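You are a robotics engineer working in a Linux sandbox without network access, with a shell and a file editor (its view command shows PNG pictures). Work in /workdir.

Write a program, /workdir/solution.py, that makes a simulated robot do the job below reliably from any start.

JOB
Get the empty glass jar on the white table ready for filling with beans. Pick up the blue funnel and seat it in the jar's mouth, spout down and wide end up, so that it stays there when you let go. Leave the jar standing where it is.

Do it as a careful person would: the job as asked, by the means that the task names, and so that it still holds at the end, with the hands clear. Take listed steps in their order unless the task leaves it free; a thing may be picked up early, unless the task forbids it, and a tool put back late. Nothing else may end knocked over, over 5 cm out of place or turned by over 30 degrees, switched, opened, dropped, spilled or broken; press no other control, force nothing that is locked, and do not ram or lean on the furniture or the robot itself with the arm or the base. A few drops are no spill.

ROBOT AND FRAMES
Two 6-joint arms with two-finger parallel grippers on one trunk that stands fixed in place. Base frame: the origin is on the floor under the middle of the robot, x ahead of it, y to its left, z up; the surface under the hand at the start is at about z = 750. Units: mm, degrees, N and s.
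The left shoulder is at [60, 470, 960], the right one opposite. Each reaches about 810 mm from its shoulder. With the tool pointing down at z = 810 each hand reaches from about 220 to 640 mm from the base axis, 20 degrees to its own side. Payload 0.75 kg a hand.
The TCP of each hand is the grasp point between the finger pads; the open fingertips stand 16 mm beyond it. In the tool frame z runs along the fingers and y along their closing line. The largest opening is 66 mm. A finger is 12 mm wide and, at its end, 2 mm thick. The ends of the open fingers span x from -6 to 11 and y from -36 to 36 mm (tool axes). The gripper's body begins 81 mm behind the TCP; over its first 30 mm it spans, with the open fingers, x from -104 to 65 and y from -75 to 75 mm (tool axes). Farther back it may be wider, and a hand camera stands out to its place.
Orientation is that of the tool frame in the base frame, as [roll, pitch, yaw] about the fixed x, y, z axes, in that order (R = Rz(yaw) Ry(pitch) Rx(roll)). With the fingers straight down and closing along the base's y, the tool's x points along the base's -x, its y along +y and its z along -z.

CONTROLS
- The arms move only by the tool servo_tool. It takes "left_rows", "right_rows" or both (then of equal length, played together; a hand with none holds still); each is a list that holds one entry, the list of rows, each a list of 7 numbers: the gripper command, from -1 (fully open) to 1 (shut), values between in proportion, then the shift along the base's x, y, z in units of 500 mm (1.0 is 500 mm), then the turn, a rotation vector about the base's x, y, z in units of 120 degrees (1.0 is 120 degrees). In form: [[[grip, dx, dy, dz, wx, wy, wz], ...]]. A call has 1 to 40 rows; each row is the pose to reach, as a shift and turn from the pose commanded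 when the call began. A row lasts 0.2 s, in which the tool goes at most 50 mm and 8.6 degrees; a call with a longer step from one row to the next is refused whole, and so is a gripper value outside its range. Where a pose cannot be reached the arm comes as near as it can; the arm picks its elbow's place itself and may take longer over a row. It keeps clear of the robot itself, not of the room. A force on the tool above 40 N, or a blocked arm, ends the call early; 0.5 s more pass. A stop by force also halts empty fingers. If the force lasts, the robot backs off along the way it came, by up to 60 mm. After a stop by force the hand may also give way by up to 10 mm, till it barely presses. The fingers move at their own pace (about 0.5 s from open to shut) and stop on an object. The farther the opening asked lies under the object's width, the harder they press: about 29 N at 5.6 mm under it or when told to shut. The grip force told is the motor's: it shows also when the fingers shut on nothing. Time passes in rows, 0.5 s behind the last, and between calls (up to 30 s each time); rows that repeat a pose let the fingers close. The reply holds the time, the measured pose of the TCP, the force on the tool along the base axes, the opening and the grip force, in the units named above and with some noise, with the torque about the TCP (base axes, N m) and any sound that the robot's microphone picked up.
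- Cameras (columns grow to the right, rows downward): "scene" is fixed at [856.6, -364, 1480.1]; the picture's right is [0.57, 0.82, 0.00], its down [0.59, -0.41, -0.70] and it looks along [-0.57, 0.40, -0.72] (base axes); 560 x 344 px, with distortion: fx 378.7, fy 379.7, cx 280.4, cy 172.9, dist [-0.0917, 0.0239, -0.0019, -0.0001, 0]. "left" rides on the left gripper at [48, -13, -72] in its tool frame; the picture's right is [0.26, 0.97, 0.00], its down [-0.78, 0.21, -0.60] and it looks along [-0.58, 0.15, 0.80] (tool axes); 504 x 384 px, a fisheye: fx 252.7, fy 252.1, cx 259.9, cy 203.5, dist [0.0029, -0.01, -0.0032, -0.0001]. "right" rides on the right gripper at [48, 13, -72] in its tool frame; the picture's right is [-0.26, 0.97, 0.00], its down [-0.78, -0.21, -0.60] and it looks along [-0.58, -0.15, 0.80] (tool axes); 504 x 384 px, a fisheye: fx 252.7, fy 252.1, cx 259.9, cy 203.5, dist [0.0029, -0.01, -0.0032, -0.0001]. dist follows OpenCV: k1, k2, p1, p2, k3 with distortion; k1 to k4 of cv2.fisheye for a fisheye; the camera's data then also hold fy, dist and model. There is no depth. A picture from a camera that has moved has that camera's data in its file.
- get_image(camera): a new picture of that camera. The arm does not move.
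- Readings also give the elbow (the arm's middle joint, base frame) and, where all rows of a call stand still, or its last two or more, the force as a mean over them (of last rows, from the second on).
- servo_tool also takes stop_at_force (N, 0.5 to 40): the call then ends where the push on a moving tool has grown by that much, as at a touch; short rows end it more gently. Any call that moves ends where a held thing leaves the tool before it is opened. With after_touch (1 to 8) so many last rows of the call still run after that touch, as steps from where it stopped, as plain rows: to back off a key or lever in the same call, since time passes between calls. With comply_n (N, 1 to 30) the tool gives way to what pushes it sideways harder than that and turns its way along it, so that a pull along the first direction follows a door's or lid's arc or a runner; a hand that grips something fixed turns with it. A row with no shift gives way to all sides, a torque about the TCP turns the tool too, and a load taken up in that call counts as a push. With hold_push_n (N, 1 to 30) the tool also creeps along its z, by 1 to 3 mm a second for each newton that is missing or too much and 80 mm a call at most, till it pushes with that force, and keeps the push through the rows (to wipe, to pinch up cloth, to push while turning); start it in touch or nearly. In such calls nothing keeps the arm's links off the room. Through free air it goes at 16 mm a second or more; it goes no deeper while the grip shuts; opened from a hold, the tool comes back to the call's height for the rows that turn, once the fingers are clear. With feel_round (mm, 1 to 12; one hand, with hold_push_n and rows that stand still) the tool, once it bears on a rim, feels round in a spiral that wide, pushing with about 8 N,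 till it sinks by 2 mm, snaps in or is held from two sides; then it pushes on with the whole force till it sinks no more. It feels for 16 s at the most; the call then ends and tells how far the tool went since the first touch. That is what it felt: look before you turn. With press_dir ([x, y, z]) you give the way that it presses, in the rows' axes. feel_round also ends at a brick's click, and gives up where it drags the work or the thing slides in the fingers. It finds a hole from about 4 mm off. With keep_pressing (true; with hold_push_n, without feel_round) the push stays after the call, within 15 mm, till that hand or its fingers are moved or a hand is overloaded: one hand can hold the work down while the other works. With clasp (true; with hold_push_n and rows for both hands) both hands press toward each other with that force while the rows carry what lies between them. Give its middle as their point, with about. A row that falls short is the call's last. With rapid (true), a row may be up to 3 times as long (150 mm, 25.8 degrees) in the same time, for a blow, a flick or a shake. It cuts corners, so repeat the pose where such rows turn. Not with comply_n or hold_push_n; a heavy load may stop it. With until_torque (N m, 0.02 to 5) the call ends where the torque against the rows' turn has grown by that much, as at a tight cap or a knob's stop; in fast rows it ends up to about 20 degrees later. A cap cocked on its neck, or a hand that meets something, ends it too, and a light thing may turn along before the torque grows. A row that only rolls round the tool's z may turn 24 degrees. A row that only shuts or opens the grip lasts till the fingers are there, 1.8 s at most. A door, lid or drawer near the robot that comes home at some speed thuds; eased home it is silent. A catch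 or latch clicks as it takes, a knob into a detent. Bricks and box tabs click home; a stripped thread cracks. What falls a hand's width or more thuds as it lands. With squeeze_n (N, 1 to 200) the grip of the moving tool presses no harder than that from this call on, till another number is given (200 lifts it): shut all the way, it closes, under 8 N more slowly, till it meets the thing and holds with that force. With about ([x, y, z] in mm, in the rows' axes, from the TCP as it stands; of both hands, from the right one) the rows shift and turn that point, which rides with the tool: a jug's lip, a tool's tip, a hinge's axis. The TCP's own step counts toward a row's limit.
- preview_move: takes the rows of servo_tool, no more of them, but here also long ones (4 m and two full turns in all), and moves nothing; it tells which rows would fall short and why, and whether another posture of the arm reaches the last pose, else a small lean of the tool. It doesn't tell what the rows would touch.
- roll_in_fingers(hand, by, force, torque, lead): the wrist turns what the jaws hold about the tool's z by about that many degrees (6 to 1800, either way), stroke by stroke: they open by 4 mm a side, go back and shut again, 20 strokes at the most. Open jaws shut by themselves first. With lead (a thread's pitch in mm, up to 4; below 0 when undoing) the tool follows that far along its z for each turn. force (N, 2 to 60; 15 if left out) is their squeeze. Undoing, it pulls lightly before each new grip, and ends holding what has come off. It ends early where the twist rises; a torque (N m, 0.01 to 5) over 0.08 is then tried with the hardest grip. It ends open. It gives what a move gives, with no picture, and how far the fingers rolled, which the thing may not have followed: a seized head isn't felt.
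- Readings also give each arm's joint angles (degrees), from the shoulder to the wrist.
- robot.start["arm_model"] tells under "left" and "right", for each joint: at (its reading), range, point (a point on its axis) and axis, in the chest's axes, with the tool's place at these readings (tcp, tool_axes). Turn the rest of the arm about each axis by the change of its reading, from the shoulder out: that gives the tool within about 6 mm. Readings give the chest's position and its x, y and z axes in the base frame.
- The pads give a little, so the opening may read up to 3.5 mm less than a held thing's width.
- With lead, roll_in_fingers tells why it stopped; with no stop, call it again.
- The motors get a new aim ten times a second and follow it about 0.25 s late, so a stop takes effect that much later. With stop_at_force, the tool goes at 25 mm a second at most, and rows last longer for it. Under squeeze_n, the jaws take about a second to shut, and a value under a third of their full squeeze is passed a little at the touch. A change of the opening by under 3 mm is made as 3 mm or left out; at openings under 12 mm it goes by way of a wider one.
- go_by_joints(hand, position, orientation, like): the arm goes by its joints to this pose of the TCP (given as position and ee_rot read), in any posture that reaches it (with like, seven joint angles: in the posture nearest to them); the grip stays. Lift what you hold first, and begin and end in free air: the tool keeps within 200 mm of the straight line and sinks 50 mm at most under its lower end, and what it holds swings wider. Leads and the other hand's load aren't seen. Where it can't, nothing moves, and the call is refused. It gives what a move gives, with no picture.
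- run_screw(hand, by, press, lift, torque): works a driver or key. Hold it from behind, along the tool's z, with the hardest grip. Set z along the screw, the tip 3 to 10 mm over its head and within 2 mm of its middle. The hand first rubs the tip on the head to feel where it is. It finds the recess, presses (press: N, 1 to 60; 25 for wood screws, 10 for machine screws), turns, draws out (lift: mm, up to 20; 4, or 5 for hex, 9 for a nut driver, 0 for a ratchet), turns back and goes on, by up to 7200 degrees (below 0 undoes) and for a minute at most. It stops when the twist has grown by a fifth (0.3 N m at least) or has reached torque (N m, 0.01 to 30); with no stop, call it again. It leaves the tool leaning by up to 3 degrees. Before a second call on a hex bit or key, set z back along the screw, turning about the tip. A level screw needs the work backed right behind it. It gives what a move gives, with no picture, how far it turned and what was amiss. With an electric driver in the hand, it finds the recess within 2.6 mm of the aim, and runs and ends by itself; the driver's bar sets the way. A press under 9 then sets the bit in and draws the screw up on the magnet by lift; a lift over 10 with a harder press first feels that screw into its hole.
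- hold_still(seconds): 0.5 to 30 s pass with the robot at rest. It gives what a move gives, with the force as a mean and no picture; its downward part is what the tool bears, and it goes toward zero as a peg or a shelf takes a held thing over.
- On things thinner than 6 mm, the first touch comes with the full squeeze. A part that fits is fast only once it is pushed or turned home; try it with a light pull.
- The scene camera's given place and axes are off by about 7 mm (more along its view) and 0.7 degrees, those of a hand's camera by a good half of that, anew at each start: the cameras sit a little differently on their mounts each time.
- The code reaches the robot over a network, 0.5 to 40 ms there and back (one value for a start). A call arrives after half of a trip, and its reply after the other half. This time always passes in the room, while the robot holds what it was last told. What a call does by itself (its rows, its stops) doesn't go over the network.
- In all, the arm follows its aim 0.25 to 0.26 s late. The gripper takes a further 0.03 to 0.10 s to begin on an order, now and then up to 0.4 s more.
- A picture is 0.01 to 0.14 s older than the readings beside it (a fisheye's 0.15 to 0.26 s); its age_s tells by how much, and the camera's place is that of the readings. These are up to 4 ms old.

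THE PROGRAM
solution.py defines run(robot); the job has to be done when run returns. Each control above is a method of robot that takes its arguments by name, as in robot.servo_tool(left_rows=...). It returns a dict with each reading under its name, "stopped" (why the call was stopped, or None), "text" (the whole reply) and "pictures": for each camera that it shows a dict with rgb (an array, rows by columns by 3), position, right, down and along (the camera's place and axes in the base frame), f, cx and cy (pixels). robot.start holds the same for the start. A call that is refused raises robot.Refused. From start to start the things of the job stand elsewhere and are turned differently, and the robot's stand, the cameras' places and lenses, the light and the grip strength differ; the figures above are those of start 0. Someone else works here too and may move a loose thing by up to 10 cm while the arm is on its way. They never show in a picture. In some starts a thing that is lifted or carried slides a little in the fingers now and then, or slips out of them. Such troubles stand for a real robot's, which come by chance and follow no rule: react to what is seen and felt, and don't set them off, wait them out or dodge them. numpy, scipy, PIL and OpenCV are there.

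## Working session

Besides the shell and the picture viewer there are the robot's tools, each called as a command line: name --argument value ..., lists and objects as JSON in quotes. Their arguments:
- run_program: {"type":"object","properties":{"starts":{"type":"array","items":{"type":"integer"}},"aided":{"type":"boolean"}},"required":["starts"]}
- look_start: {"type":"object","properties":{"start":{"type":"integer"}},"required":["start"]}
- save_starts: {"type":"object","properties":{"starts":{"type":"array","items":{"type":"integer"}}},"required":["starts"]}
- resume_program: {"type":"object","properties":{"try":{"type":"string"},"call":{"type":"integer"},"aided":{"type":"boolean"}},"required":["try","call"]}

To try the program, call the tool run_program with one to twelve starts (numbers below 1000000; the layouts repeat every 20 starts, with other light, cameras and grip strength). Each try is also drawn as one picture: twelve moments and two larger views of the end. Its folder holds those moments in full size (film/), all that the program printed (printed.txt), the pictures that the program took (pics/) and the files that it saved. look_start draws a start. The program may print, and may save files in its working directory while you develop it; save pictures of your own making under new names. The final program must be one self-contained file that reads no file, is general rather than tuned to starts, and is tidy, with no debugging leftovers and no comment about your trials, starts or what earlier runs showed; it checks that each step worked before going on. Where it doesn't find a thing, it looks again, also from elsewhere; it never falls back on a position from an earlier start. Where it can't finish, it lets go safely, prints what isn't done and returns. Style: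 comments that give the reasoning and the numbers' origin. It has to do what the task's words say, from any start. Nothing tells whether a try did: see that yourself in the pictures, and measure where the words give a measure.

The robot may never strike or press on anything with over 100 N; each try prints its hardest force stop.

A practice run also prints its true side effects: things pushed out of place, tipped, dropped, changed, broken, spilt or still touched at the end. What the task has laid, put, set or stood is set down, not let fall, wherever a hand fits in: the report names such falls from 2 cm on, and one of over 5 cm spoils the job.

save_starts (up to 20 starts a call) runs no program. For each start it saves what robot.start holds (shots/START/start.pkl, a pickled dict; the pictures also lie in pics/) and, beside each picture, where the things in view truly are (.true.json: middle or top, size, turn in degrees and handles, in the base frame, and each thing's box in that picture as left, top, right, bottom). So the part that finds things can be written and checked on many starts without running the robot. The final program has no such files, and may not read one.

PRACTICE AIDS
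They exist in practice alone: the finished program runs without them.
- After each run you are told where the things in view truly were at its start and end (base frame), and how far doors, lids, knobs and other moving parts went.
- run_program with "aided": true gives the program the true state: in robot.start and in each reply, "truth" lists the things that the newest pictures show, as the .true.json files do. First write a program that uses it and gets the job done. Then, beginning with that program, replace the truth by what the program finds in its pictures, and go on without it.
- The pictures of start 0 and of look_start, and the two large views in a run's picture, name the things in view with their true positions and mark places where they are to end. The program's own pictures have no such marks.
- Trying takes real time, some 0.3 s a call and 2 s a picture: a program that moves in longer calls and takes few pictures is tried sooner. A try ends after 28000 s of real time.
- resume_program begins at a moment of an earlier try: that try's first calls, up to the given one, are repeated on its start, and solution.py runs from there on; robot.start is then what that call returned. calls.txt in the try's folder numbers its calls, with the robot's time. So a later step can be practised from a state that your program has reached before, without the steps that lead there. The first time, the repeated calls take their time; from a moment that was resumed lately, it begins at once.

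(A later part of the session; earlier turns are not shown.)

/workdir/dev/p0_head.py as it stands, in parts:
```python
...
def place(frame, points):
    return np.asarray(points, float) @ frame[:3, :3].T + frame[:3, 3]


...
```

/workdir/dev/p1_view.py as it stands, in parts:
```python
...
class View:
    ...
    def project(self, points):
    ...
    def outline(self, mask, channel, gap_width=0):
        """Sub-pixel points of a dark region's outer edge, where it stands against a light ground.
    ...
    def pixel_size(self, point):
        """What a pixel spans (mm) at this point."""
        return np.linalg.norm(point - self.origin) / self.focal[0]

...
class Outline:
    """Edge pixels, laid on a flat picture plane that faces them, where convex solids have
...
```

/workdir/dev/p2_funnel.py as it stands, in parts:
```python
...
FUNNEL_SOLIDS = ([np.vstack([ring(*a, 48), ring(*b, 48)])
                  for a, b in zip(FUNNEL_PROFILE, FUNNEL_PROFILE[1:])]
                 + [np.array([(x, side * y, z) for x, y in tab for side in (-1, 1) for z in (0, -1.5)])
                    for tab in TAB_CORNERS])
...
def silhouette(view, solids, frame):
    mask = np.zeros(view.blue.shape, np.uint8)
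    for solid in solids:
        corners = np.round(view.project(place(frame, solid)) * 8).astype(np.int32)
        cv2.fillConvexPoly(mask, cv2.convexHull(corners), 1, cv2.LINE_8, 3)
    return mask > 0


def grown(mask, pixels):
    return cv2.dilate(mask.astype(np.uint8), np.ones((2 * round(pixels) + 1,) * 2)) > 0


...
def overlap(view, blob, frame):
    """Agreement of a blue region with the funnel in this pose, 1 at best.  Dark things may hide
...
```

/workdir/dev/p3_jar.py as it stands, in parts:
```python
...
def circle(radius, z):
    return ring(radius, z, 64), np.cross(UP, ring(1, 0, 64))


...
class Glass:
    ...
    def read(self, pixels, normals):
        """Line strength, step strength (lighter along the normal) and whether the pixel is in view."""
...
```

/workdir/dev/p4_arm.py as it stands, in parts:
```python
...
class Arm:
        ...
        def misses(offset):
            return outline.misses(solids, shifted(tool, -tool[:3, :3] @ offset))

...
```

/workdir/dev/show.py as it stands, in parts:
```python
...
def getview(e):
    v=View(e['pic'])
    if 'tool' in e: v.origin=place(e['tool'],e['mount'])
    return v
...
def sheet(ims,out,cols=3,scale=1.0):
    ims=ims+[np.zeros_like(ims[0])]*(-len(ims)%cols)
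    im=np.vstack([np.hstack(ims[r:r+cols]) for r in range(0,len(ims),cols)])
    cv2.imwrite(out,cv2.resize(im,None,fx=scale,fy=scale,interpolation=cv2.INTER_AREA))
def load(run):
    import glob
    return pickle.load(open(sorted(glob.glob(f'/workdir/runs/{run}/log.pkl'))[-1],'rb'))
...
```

```bash
cd /workdir; cat runs/006_start0/printed.txt | cut -c1-200 | head -150
```

```text
  mount left [ 44.3 -10.7 -68.7] 251 257
  mount right [ 48.    9.7 -74.3] 266 266
  find jar [ 469.5 -172.6  861.9] [0. 0.] 0.56
  readings [(np.float64(0.74), 1, 820), (np.float64(0.61), 5, 820), (np.float64(0.59), 68, 795), (np.float64(0.59), 2, 821), (np.float64(0.58), 71, 795), (np.float64(0.54), 62, 794), (np.float64(0.53)
[2] survey | F [503.  100.5 819.9] ax [0.1 0.7] tilt 1 yaw -13 | J [ 469.5 -172.6  861.9] ax [0. 0.]
  options [('left', False, np.float64(4.91)), ('left', True, np.float64(2.54)), ('right', False, np.float64(3.37)), ('right', True, np.float64(4.25))]
  play right t 8.4 n 11 miss [ 0.4 -1.6  3.9] w 66.1 F [11.7, 0.5, 8.2] 
  play left t 10.7 n 8 miss [-2.2 -0.1 -5. ] w 66.1 F [3.0, -2.4, 6.4] 
  play left t 11.9 n 2 miss [-0.7  0.6  1. ] w 66.1 F [2.8, 0.1, 5.8] 
  readings [(np.float64(0.91), 2, 819), (np.float64(0.91), 2, 819)]
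[3] first look | F [520.8 102.7 819.1] ax [-1.6 -0.5] tilt 2 yaw -14
  options [('left', False, np.float64(5.35)), ('left', True, np.float64(1.97)), ('right', False, np.float64(3.69)), ('right', True, np.float64(4.57))]
  play left t 14.6 n 2 miss [-0.6  0.2 -3.2] w 36.1 F [4.7, -2.4, 5.0] 
  play left t 15.9 n 3 miss [ 0.5  1.3 -1.7] w 36.1 F [-12.7, 10.1, 0.2] 
[5] close in 80 match 0.75 moved [0.4 0.2] | F [520.6 102.6 819.4] ax [-1.7 -0.6] tilt 2 yaw -14
  play left t 17.6 n 4 miss [0.5 0.5 1.3] w 36.1 F [-11.3, 8.5, 2.4] 
[6] close in 42 match 0.78 moved [2.1 0.3] | F [518.8 101.9 820.1] ax [-2.  -0.5] tilt 2 yaw -14
  play left t 19.2 n 4 miss [-0.6  0.2 -0.6] w 36.1 F [-9.8, 7.1, 4.4] 
[7] close in 0 match 0.64 moved [1.5 0.3] | F [517.7 101.  820.4] ax [-1.8 -0.3] tilt 2 yaw -14
  play left t 20.7 n 2 miss [ 0.3 -1.3  0.2] w 2.3 F [-6.4, 4.0, 3.1] 
[8] hold match 0.60 w 2.3 slid [-3.2  2.2 -1.8] [ 2.1 -1.4 -6.7] | F [520.9 102.7 822.7] ax [-1.1  3.4] tilt 4 yaw -8
  play left t 23.9 n 10 miss [ 1.1 -1.1 -5.7] w 2.3 F [0.4, -0.2, -8.2] 
[9] hold match 0.59 w 2.3 slid [0.1 0.2 0.1] [ 0.3 -0.3 -0.6] | F [521.9 101.8 953.5] ax [-0.5  3.6] tilt 4 yaw -7
  play left t 26.7 n 8 miss [ 2.2 -0.4  3.2] w 2.3 F [12.5, -16.5, -0.4] 
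  play left t 28.6 n 6 miss [-3.9  4.7  3.7] w 2.3 F [1.1, -3.8, 5.6] 
  play left t 29.6 n 1 miss [0.9 0.3 0.4] w 2.3 F [-11.5, 13.4, -0.5] 
[10] hold match 0.58 w 2.3 slid [ 0.2 -0.1 -0.1] [-0.2  0.   0.2] | F [380.9   0.2 862.5] ax [ 0.  -0.2] tilt 0 yaw -10
  play left t 31.4 n 3 miss [-1.1  1.8 -0.5] w 2.3 F [2.2, -2.1, 5.7] 
[11] hold match 0.59 w 2.3 slid [-0.   0.1 -0. ] [ 0.1 -0.  -0.2] | F [378.8   2.  839.3] ax [ 0.1 -0.2] tilt 0 yaw -10
  play left t 32.7 n 1 miss [-0.5  0.6 -0.1] w 2.3 F [1.8, -2.4, 4.7] 
[12] hold match 0.60 w 2.3 slid [ 0.  -0.1  0. ] [ 0.1 -0.   0. ] | F [378.2   2.5 836.1] ax [ 0.1 -0.1] tilt 0 yaw -10
   stand: spout z 764.2 rise [-0.  -0.2 -0. ] behind -0.1
  play left t 34.1 n 1 miss [ 0.2 -0.8 -0.2] w 2.3 F [-9.2, 11.9, 2.3] 
[13] hold match 0.58 w 2.3 slid [ 0. -0.  0.] [-0.1  0.1  0.1] | F [378.9   1.1 833.2] ax [-0.   0.1] tilt 0 yaw -10
   stand: spout z 761.2 rise [-0.1 -0.1 -0. ] behind -0.2
  play left t 35.5 n 1 miss [0.9 0.6 0.5] w 2.3 F [-10.0, 13.9, 0.8] 
[14] hold match 0.58 w 2.3 slid [-0.1  0.  -0. ] [-0.   0.1  0.1] | F [379.8   2.4 830.7] ax [ 0.2 -0.4] tilt 0 yaw -10
   stand: spout z 758.7 rise [-0.1 -0.1  0. ] behind 0.5
  play left t 36.9 n 1 miss [-1.2  1.3 -1.3] w 2.3 F [1.8, -2.1, 5.8] 
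[15] hold match 0.58 w 2.3 slid [-0. -0.  0.] [0.1 0.1 0.1] | F [377.5   3.1 826. ] ax [ 0.5 -0.2] tilt 1 yaw -11
   stand: spout z 754.0 rise [-0.2 -0.2 -0. ] behind -1.3
  play left t 38.3 n 1 miss [ 1.4 -1.3  0.8] w 2.3 F [-8.9, 12.3, 2.7] 
[16] hold match 0.58 w 2.3 slid [-0.2  0.  -0. ] [-0.1 -0.   0.1] | F [380.3   0.5 825.1] ax [ 0.  -0.2] tilt 0 yaw -11
   stand: spout z 753.1 rise [ 0.1 -0.1  0. ] behind 0.8
  play left t 39.7 n 1 miss [-0.2 -0.7  0.4] w 2.3 F [2.4, -3.0, 6.8] 
[17] hold match 0.58 w 2.3 slid [-0.1 -0.1 -0. ] [0.  0.2 0.2] | F [378.9   0.9 821.9] ax [ 0.4 -0.2] tilt 0 yaw -11
   stand: spout z 749.8 rise [-0.  -0.1  0.1] behind 0.4
  play left t 41.1 n 1 miss [ 0.6 -0.6  2.6] w 2.7 F [0.7, -0.1, 8.2] 
[18] hold match 0.59 w 2.7 slid [-1.  -0.3 -0.6] [1.  1.1 1.7] | F [380.4   0.5 822. ] ax [1.2 0.1] tilt 1 yaw -13
   stand: spout z 749.1 rise [-0.7 -0.8  1. ] behind 2.6
  play left t 42.4 n 1 miss [ 1.  -0.2  4.9] w 2.7 F [-2.6, 5.5, 11.8] 
[19] hold match 0.57 w 2.7 slid [-0.3  0.  -0.7] [ 0.9  0.1 -0.3] | F [380.9   1.  821.9] ax [1.6 0.8] tilt 2 yaw -13
   stand: spout z 748.2 rise [-1.1 -1.8  1.7] behind 4.9
  play left t 45.1 n 2 miss [0.  0.  0.1] w 35.7 F [0.6, -1.2, 0.4] 
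  play left t 47.4 n 8 miss [ -1.6   0.5 -12.8] w 35.7 F [-0.9, -0.8, -8.0] 
  play left t 48.4 n 1 miss [1.3 0.6 0.8] w 35.7 F [-0.6, -1.1, -9.0] 
  play left t 49.5 n 2 miss [ 1.3 -1.8 -0.5] w 35.7 F [-0.3, -0.4, -8.3] 
  play left t 50.9 n 2 miss [-0.2  0.1  1.9] w 65.7 F [5.6, -5.6, -4.7] 
  find jar [ 469.6 -172.7  861.9] [0.  0.1] 0.56
  readings [(np.float64(0.89), 1, 820), (np.float64(0.63), 60, 801), (np.float64(0.62), 4, 820), (np.float64(0.62), 60, 794), (np.float64(0.62), 60, 794), (np.float64(0.56), 3, 820), (np.float64(0.52)
[22] survey | F [363.1   2.5 820. ] ax [-0.5  0.5] tilt 1 yaw -11 | J [ 469.6 -172.7  861.9] ax [0.  0.1]
  options [('left', False, np.float64(5.21)), ('left', True, np.float64(2.58)), ('right', False, np.float64(1.51)), ('right', True, np.float64(2.58))]
  play left t 59.6 n 15 miss [-0.3  0.2 16. ] w 65.7 F [11.1, -0.9, 4.3] 
  play right t 63.5 n 16 miss [ -4.1  -0.7 -15.3] w 66.1 F [-9.5, -16.6, -2.5] 
  play right t 64.5 n 1 miss [1.  0.6 0.6] w 66.1 F [9.6, 17.2, 1.1] 
  readings [(np.float64(0.87), 3, 823), (np.float64(0.87), 3, 823)]
[23] first look | F [372.4  14.7 823.5] ax [ 1.  -3.2] tilt 3 yaw -10
  options [('left', False, np.float64(4.57)), ('left', True, np.float64(2.58)), ('right', False, np.float64(1.05)), ('right', True, np.float64(2.09))]
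  play right t 67.2 n 2 miss [ 0.2  0.  -1.1] w 36.1 F [9.8, 16.7, 1.5] 
  play right t 68.6 n 3 miss [0.  0.5 1.1] w 36.1 F [3.3, 4.2, 6.1] 
[25] close in 80 match 0.91 moved [3.4 0.5] | F [373.5  11.8 822. ] ax [ 1.  -2.7] tilt 3 yaw -10
  play right t 70.2 n 4 miss [-0.7 -1.2  0.9] w 36.1 F [2.3, 4.2, 5.8] 
[26] close in 42 match 0.78 moved [2.6 0.4] | F [374.9   9.7 822.8] ax [ 1.4 -2.7] tilt 3 yaw -11
  play right t 71.9 n 4 miss [ 0.  -0.3 -2. ] w 36.1 F [-8.8, -14.8, 2.3] 
[27] close in 0 match 0.64 moved [2.4 0.5] | F [376.1   7.6 823. ] ax [ 1.1 -2.7] tilt 3 yaw -11
  play right t 73.3 n 2 miss [0.6 0.6 0.4] w 3.0 F [-7.4, -11.6, 3.2] 
[28] hold match 0.56 w 3.0 slid [ 0.3  1.  -1.8] [-0.7  0.2 -2.1] | F [375.7   8.4 824.9] ax [ 0.8 -2.8] tilt 3 yaw -9
  play right t 76.5 n 10 miss [ 1.5  0.9 -6.6] w 2.7 F [-1.0, -2.8, -9.8] 
[29] hold match 0.52 w 2.7 slid [ 1.4 -1.2  0.1] [-1.5 -1.3  2.3] | F [375.9   8.6 953.8] ax [-0.5 -3.7] tilt 4 yaw -11
  play right t 79.1 n 7 miss [-0.8  2.5  4.2] w 3.0 F [-19.9, -16.0, -6.5] 
[30] hold match 0.55 w 3.0 slid [ 0.  -0.1  0.2] [-0.5 -0.1  0.4] | F [504.8 -82.4 966.6] ax [ 0.4 -1.5] tilt 2 yaw -10
  find jar [ 481.9 -163.8  859.8] [ 1.1 -2.7] 0.53
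[30] sight jar | J [ 481.9 -163.8  859.8] ax [ 1.1 -2.7]
  play right t 82.9 n 8 miss [-0.8 -1.7 -1. ] w 2.7 F [17.0, 11.6, 1.4] 
[31] hold match 0.54 w 2.7 slid [-0.   0.2 -0. ] [ 0.1 -0.2  0. ] | F [ 483.1 -170.5  962.5] ax [ 0.8 -2.7] tilt 3 yaw -10
[31] jar h 70.0 found 0.54 seen 0.36 moved [0.5 0.4 0.4] error 0.4 2.4 68.8 | J [ 482.6 -163.8  863.9] ax [ 1.1 -2.7]
  play right t 85.0 n 4 miss [-1.4 -1.3  3.2] w 2.7 F [5.1, 2.4, 6.3] 
  play right t 85.9 n 1 miss [-1.1 -0.6 -1.6] w 2.7 F [-14.1, -10.6, -3.5] 
[32] hold match 0.56 w 2.7 slid [ 0.1 -0.  -0. ] [ 0.2 -0.  -0.2] | F [ 483.3 -169.1  922.1] ax [ 1.3 -2.5] tilt 3 yaw -10
[32] jar h 30 found 0.51 seen 0.30 moved [0.4 0.2 1. ] error 0.2 2.0 27.3 | J [ 483.8 -165.4  864.8] ax [ 1.2 -2.8]
  play right t 87.5 n 2 miss [ 0.7 -0.5  1.1] w 2.7 F [3.0, 2.5, 5.6] 
[33] hold match 0.51 w 2.7 slid [3.6 2.6 9.4] [-8.9 -8.   0.4] | F [ 485.  -164.1  896.3] ax [-8.7 -8.8] tilt 12 yaw -10
[33] jar h 10 found 0.54 seen 0.30 moved [-0.4 -0.6  0.6] error 11.8 9.4 1.3 | J [ 483.7 -166.9  865.4] ax [ 1.3 -2.7]
  play right t 89.4 n 3 miss [-1.   0.5  0.1] w 2.7 F [-17.8, -11.8, -3.6] 
[34] hold match 0.46 w 2.7 slid [-0.2 -0.7  0.6] [-2.2  1.7  1.1] | F [ 483.5 -168.3  905.2] ax [ 1.9 -5.5] tilt 6 yaw -11
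[34] jar h 10 found 0.58 seen 0.14 moved [-1.7  0.8 -0.7] error 2.7 0.8 10.5 | J [ 481.7 -165.4  864.9] ax [ 1.1 -2.9]
  play right t 90.8 n 1 miss [ 0.  -0.2 -0.9] w 2.7 F [-8.4, -5.3, 0.0] 
[35] hold match 0.46 w 2.7 slid [0.2 0.1 0.1] [-0.2 -0.3 -0.2] | F [ 482.2 -167.4  895. ] ax [ 0.9 -2.8] tilt 3 yaw -10
[35] jar h 1.5 found 0.51 seen 0.12 moved [-0.6  0.5 -0.1] error 0.2 0.9 0.5 | J [ 481.2 -165.2  864.6] ax [ 1.1 -2.9]
  play right t 92.5 n 2 miss [ 1.   0.6 -0.2] w 35.7 F [1.7, 0.7, 3.4] 
  play right t 94.3 n 5 miss [-0.4  1.1 -1.5] w 35.7 F [-2.0, -2.2, -9.8] 
[36] seated match 0.74 error 12.0 3.1 -2.6 | F [ 481.3 -162.9  891.6] ax [3.7 8.8] tilt 10 yaw -8
  play right t 95.8 n 2 miss [0.3 0.4 0.8] w 65.7 F [5.1, 3.2, -3.9] 
  find jar None None 0.32
  find jar None None 0.32
  find jar None None 0.32
  readings [(np.float64(0.73), 25, 892), (np.float64(0.73), 25, 892), (np.float64(0.65), 2, 891), (np.float64(0.57), 7, 890), (np.float64(0.55), 26, 891)]
[39] survey | F [ 471.8 -170.3  891.9] ax [11.9 20.9] tilt 25 yaw -5 | J [ 481.9 -163.8  859.8] ax [ 1.1 -2.7]
  options [('left', False, np.float64(inf)), ('left', True, np.float64(inf)), ('right', False, np.float64(1.71)), ('right', True, np.float64(2.72))]
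  play right t 106.7 n 3 miss [1.5 2.3 0.5] w 65.7 F [-21.9, -20.4, -11.0] 
  readings [(np.float64(0.72), 10, 888), (np.float64(0.72), 10, 888), (np.float64(0.66), 11, 888), (np.float64(0.63), 10, 888)]
[40] first look | F [ 479.4 -161.3  888.3] ax [3.9 9.4] tilt 10 yaw -8
  options [('left', False, np.float64(inf)), ('left', True, np.float64(inf)), ('right', False, np.float64(1.58)), ('right', True, np.float64(2.65))]
  play right t 109.7 n 2 miss [-0.1  0.5  0.3] w 35.7 F [-21.7, -19.9, -11.5] 
  play right t 111.2 n 4 miss [ 0.2 -1.1 -3. ] w 35.7 F [19.5, 13.8, 2.6] 
[42] close in 80 match 0.86 moved [3.6 0.8] | F [ 481.5 -162.   891.2] ax [3.8 9. ] tilt 10 yaw -8
  play right t 112.7 n 3 miss [-2.  -1.6  2.4] w 35.7 F [4.6, 2.7, 5.8] 
  play right t 113.7 n 1 miss [ 0.5 -0.5 -0.4] w 35.7 F [-17.7, -12.4, -4.6] 
[43] close in 42 match 0.88 moved [2.4 0.5] | F [ 482.2 -164.2  891.8] ax [4.  9.4] tilt 10 yaw -8
  play right t 115.3 n 4 miss [-0.2 -0.2  2. ] w 35.7 F [4.5, 2.1, 7.2] 
[44] close in 0 match 0.69 moved [2.2 1.1] | F [ 482.8 -166.3  891.9] ax [3.2 9.6] tilt 10 yaw -9
  play right t 116.8 n 2 miss [-0.2 -0.7 -0.9] w 2.7 F [4.8, 2.5, 6.3] 
[45] hold match 0.65 w 2.7 slid [ 2.3 -0.3 -2.1] [-3.5 -0.6 -3.2] | F [ 480.4 -166.   893.8] ax [1.4 6.7] tilt 7 yaw -5
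  play right t 119.0 n 5 miss [-0.9 -1.1 -3.8] w 2.7 F [-3.2, -0.7, -10.1] 
[46] hold match 0.67 w 2.7 slid [-0.1 -0.1  0.1] [0.  0.1 0.2] | F [ 479.6 -167.2  955.8] ax [2.2 6.8] tilt 7 yaw -6
  play right t 121.1 n 5 miss [ 1.1  1.7 -1.2] w 2.7 F [-24.2, -20.1, -8.2] 
[47] hold match 0.53 w 2.7 slid [1.9 0.6 3.6] [-3.6 -3.4 -0.5] | F [518.3 -73.  957. ] ax [-4.8 -1.9] tilt 5 yaw -10
  find jar [ 482.2 -162.9  860. ] [-0.4 -4.1] 0.53
[47] sight jar | J [ 482.2 -162.9  860. ] ax [-0.4 -4.1]
  play right t 125.0 n 9 miss [-1.  -1.9  0.4] w 2.7 F [17.0, 10.9, 2.0] 
[48] hold match 0.67 w 2.7 slid [-2.1 -0.5 -3.3] [3.3 3.9 0.5] | F [ 482.3 -173.2  970.9] ax [ 4.1 -2.6] tilt 5 yaw -10
[48] jar h 70.0 found 0.61 seen 0.23 moved [-0.5  0.6  0.4] error 4.9 4.7 73.8 | J [ 481.7 -161.9  867.7] ax [-0.5 -4.2]
  play right t 126.3 n 1 miss [ 0.2 -0.7 -0.4] w 2.7 F [18.2, 10.0, 3.1] 
[49] hold match 0.65 w 2.7 slid [ 0.3  0.1 -0. ] [ 0.2 -0.4 -0.2] | F [ 480.8 -170.1  966.5] ax [-0.6 -3.5] tilt 4 yaw -10
[49] jar h 70.0 found 0.52 seen 0.31 moved [ 0.6 -0.2  0.3] error 0.8 0.8 69.0 | J [ 482.2 -162.5  867.7] ax [-0.9 -4.2]
  play right t 128.3 n 4 miss [-1.   0.2  2.2] w 2.7 F [5.2, 4.1, 5.7] 
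[50] hold match 0.65 w 2.7 slid [ 0.2  0.2 -0.2] [ 0.2 -0.  -0.1] | F [ 479.6 -169.5  929.9] ax [-0.9 -4. ] tilt 4 yaw -10
[50] jar h 30 found 0.52 seen 0.26 moved [0.6 1.2 0.1] error 0.3 1.6 32.4 | J [ 482.1 -164.2  867.7] ax [-1.2 -4.2]
  play right t 129.9 n 2 miss [1.3 0.1 0.4] w 2.7 F [4.0, 3.6, 6.8] 
[51] hold match 0.65 w 2.7 slid [-0.  -0.1 -0.1] [ 0.1 -0.1  0. ] | F [ 482.2 -168.8  908.1] ax [-1.6 -4.3] tilt 5 yaw -10
[51] jar h 10 found 0.51 seen 0.24 moved [ 1.4 -0.4  0.9] error 0.1 0.5 9.8 | J [ 483.1 -166.3  868.4] ax [-1.5 -4.3]
  play right t 131.3 n 1 miss [ 0.3 -1.2 -0.9] w 2.7 F [3.6, 2.8, 5.3] 
[52] hold match 0.68 w 2.7 slid [-0.1 -0.   0.1] [-0.   0.1 -0. ] | F [ 482.3 -170.4  898.9] ax [-1.5 -4.4] tilt 5 yaw -10
[52] jar h 1.5 found 0.48 seen 0.21 moved [ 0.2 -0.6  0.5] error 0.2 0.6 0.1 | J [ 483.1 -167.5  868.9] ax [-1.7 -4.4]
  play right t 133.1 n 2 miss [-0.4  0.4 -0.9] w 35.7 F [2.9, 2.2, 4.9] 
  play right t 134.8 n 5 miss [-1.2 -0.9 -2. ] w 35.7 F [-2.9, -0.6, -10.1] 
[53] seated match 0.88 error 2.0 4.1 -4.6 | F [ 483.1 -164.9  894.6] ax [ 0.  -3.5] tilt 4 yaw -10
  play right t 137.7 n 10 miss [ 3.1  0.1 13.7] w 35.7 F [12.8, 0.5, 6.0] 
The funnel sits in the jar's mouth.
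```

View /workdir/runs/006_start0/film.png

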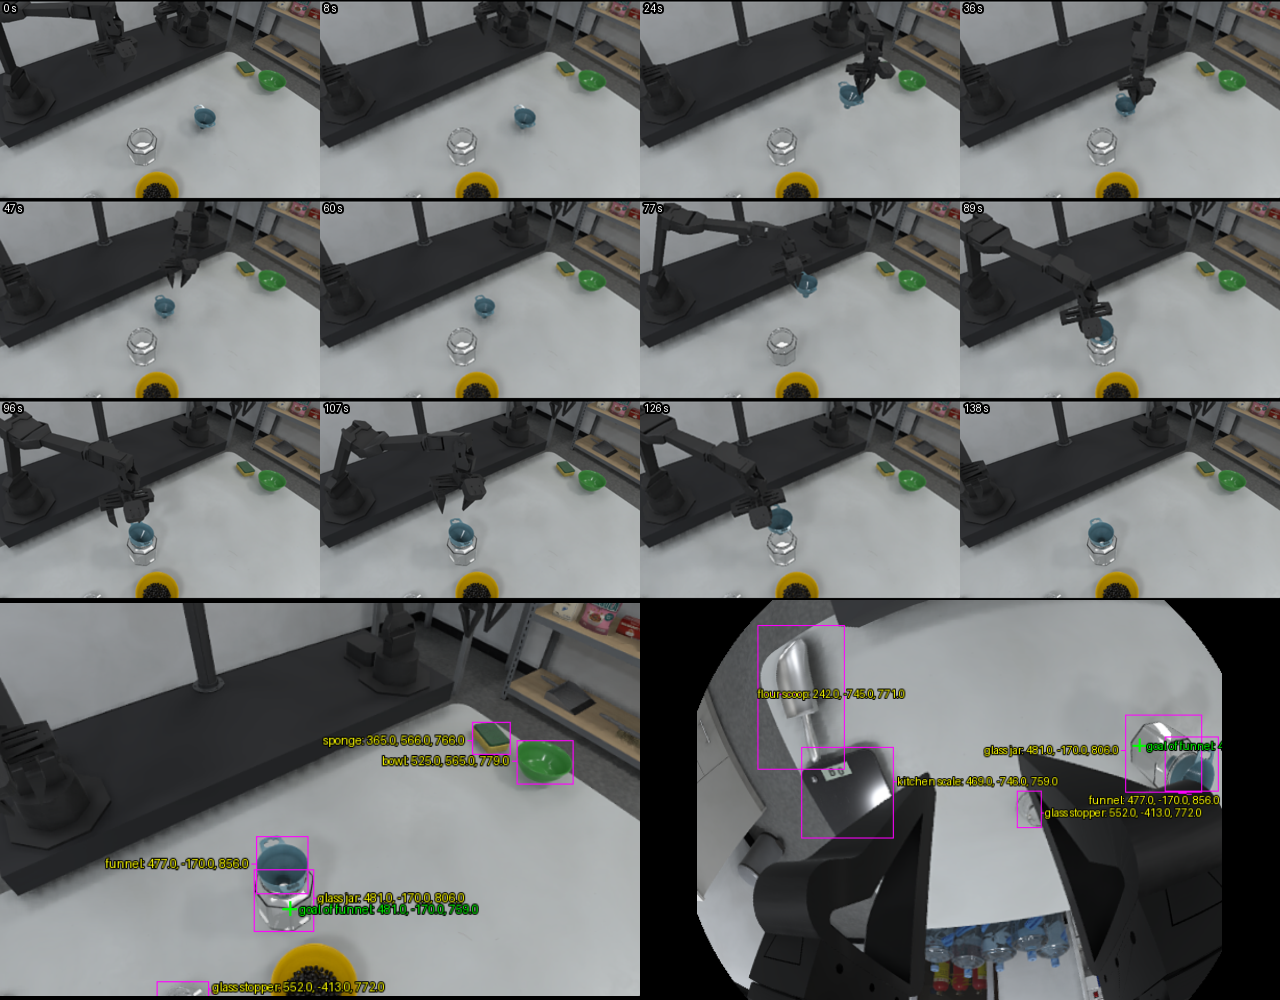

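```bash
cd /workdir/dev; python show.py 006_start0:7,9,27,29,32,33,34,36,47,48,52,53
```

```text
(no output)
```

View /workdir/v/z.png

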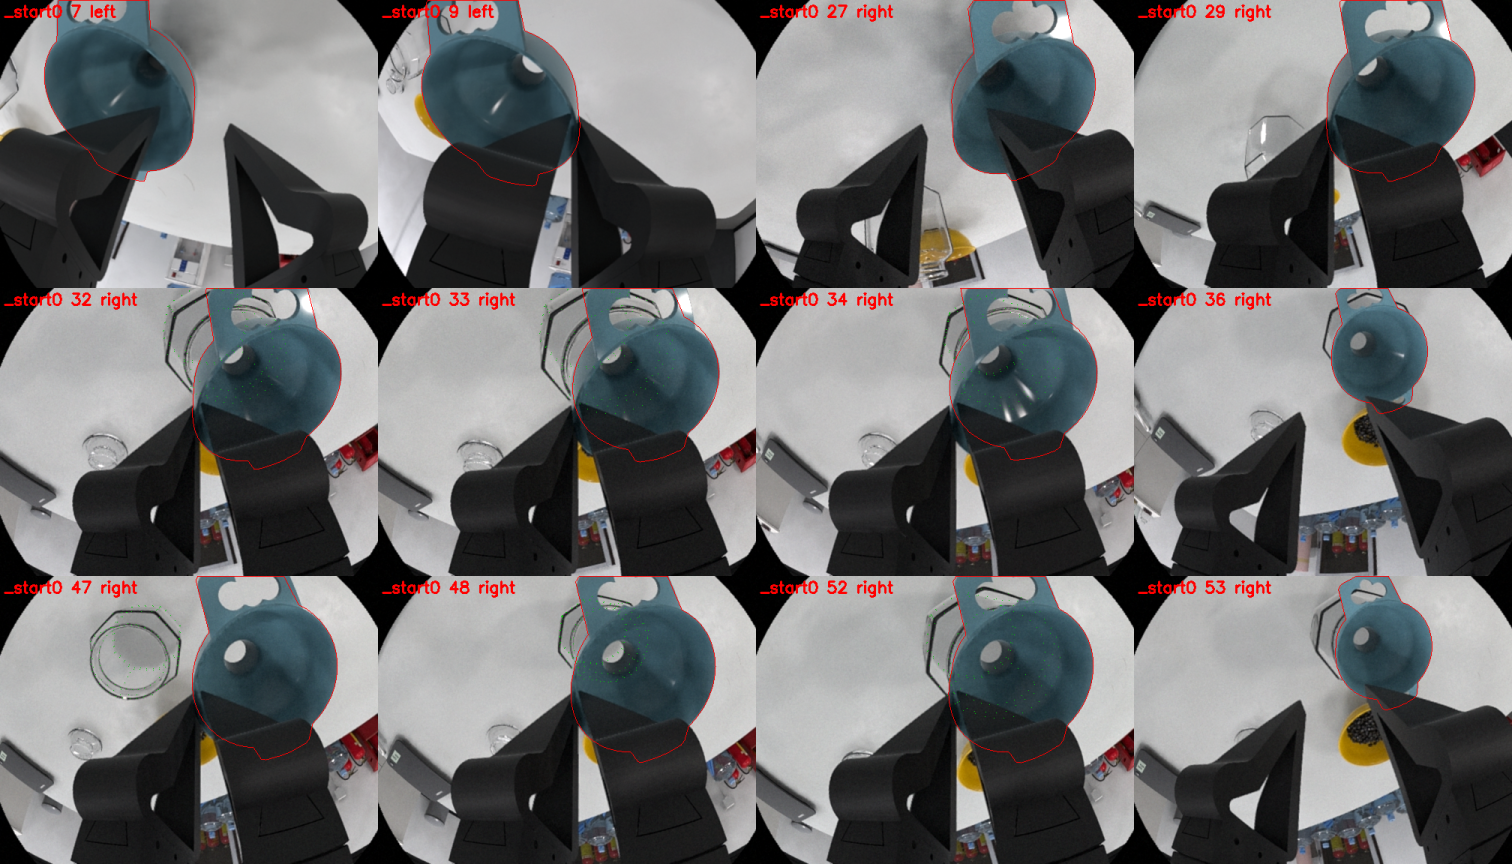

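```bash
cd /workdir/dev; cat > t_res.py <<'EOF'
import sys; args=sys.argv[1:]; sys.argv=['x']
exec(open('show.py').read().split("if __name__")[0])
ims=[]
for a in args:
    run,_,idx=a.partition(':'); L=load(run)
    for i in eval(f'[{idx}]'):
        e=L[i]; v=getview(e); F=e['funnel']
        expected = silhouette(v, FUNNEL_SOLIDS, F)
        _, labels = cv2.connectedComponents(v.blue.astype(np.uint8))
        blob = v.blue & np.isin(labels, labels[expected & v.blue]); blob &= grown(expected, min(60, 30 / v.pixel_size(F[:3, 3])))
        edge=v.outline(blob,0,16/v.pixel_size(F[:3,3])); m=Outline(v,edge).misses(FUNNEL_SOLIDS,F)
        im=cv2.resize(np.clip(v.rgb[:,:,::-1]*230,0,255).astype(np.uint8),None,fx=2.5,fy=2.5,interpolation=cv2.INTER_CUBIC)
        for p,r in zip(edge,m):
            cv2.circle(im,tuple(np.round((p+.5)*2.5-.5).astype(int)),1,(0,200,0) if abs(r)<1 else (0,0,255) if r>0 else (255,0,255),-1)
        c=(v.project(F[:3,3])*2.5).astype(int); x0=int(np.clip(c[0]-350,0,im.shape[1]-700))
        ims.append(im[:660,x0:x0+700]); print(i,len(edge),overlap(v,blob,F),np.percentile(m,[5,25,50,75,95]))
sheet(ims,'/workdir/v/z.png',2)
EOF
python t_res.py 006_start0:9,29,32,48
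```

```text
9 472 0.9082471112453742 [-28.6 -18.7  -0.3   0.2   0.6]
29 474 0.8965771247848192 [-31.3 -20.9  -0.5   0.2   0.5]
32 468 0.9182252021297574 [-29.5 -16.1  -0.4   0.2   0.7]
48 445 0.9206841559684236 [-28.5  -2.   -0.1   0.1   0.5]
```

View /workdir/v/z.png

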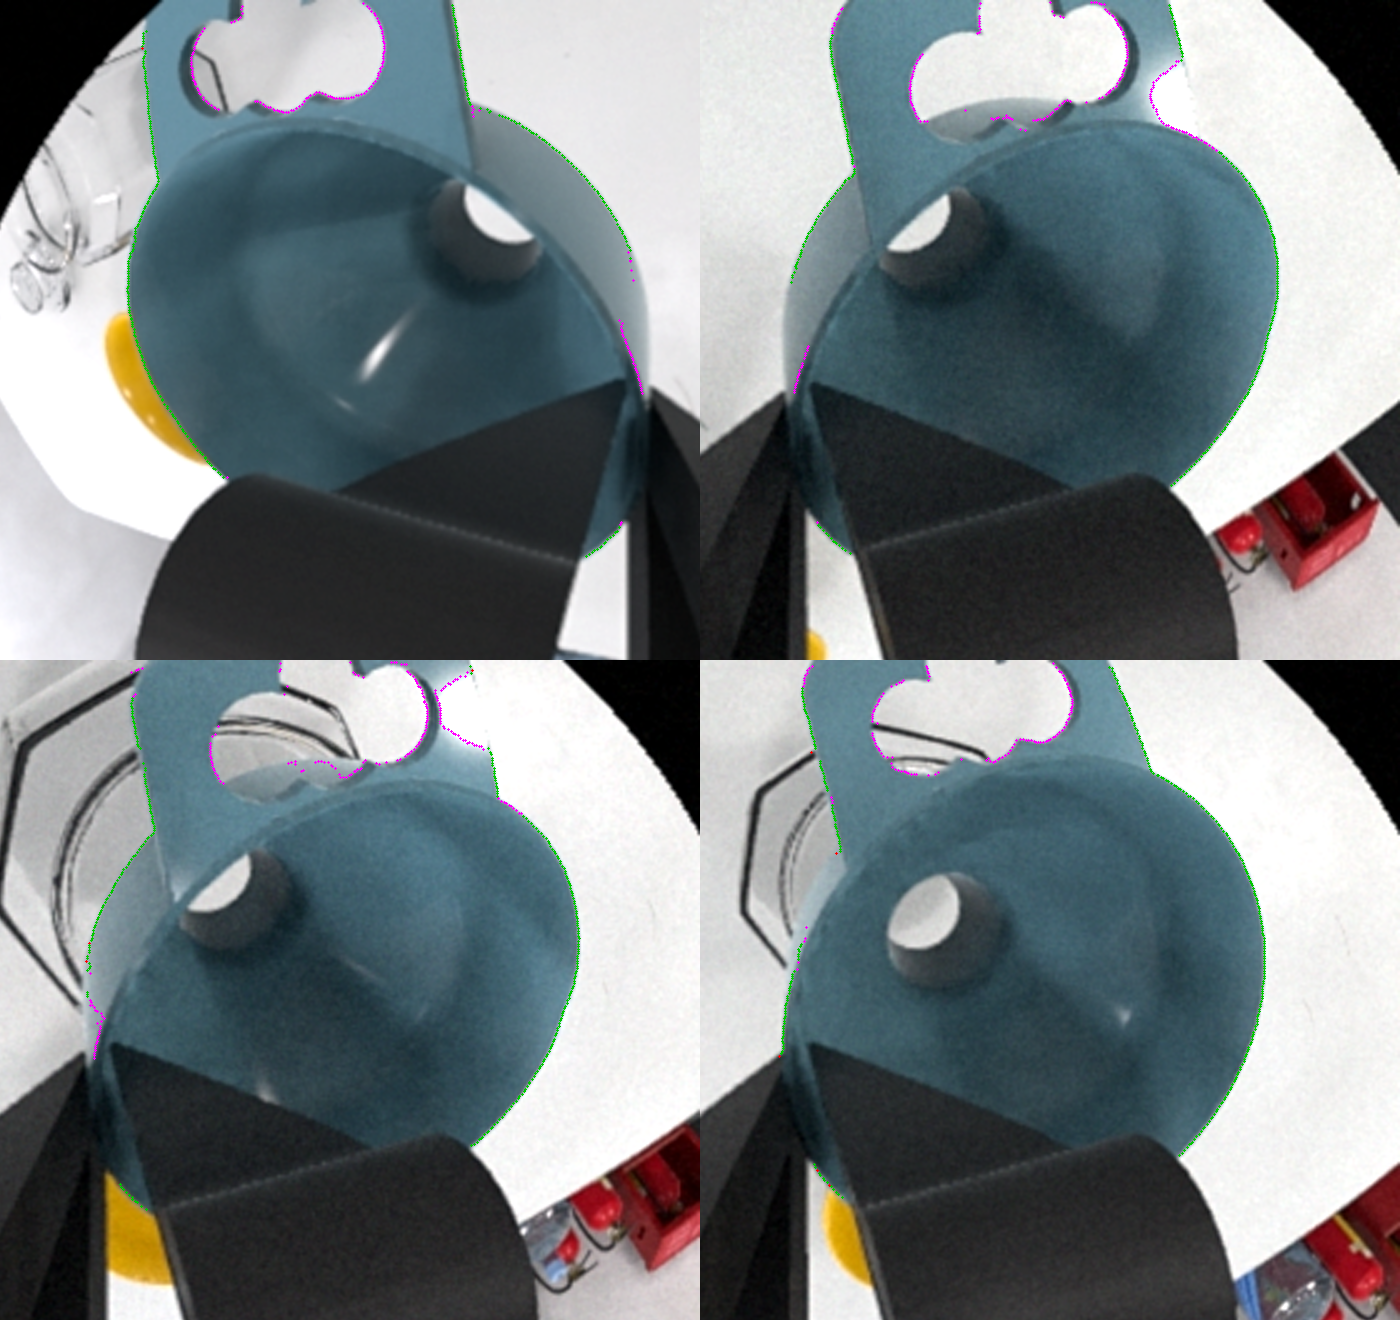

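```bash
cd /workdir/dev; cat > t_hole.py <<'EOF'
import sys; sys.argv=['x']
exec(open('show.py').read().split("if __name__")[0])
L=load('006_start0')
def unwarp(e,z,half,s):
    v=getview(e); F=e['funnel']; g=np.arange(-half*s,half*s)/s
    P=np.stack(np.meshgrid(g,g,[z]),-1).reshape(len(g),len(g),3); px=v.project(place(F,P)).astype(np.float32)
    im=cv2.remap(np.clip(v.rgb[:,:,::-1]*230,0,255).astype(np.uint8),px,None,cv2.INTER_CUBIC)
    for k in range(-half//10*10,half,10):
        c=int((k+half)*s); cv2.line(im,(c,0),(c,2000),(0,0,255) if k==0 else (0,200,200),1); cv2.line(im,(0,c),(2000,c),(0,0,255) if k==0 else (0,200,200),1)
    return im
ims=[unwarp(L[i],0,70,3.5) for i in (5,6,26)]+[unwarp(L[i],z,20,12.25) for i,z in ((53,-72),(53,-50.7),(48,-72))]
sheet(ims,'/workdir/v/z.png',3)
EOF
python t_hole.py
```

```text
(no output)
```

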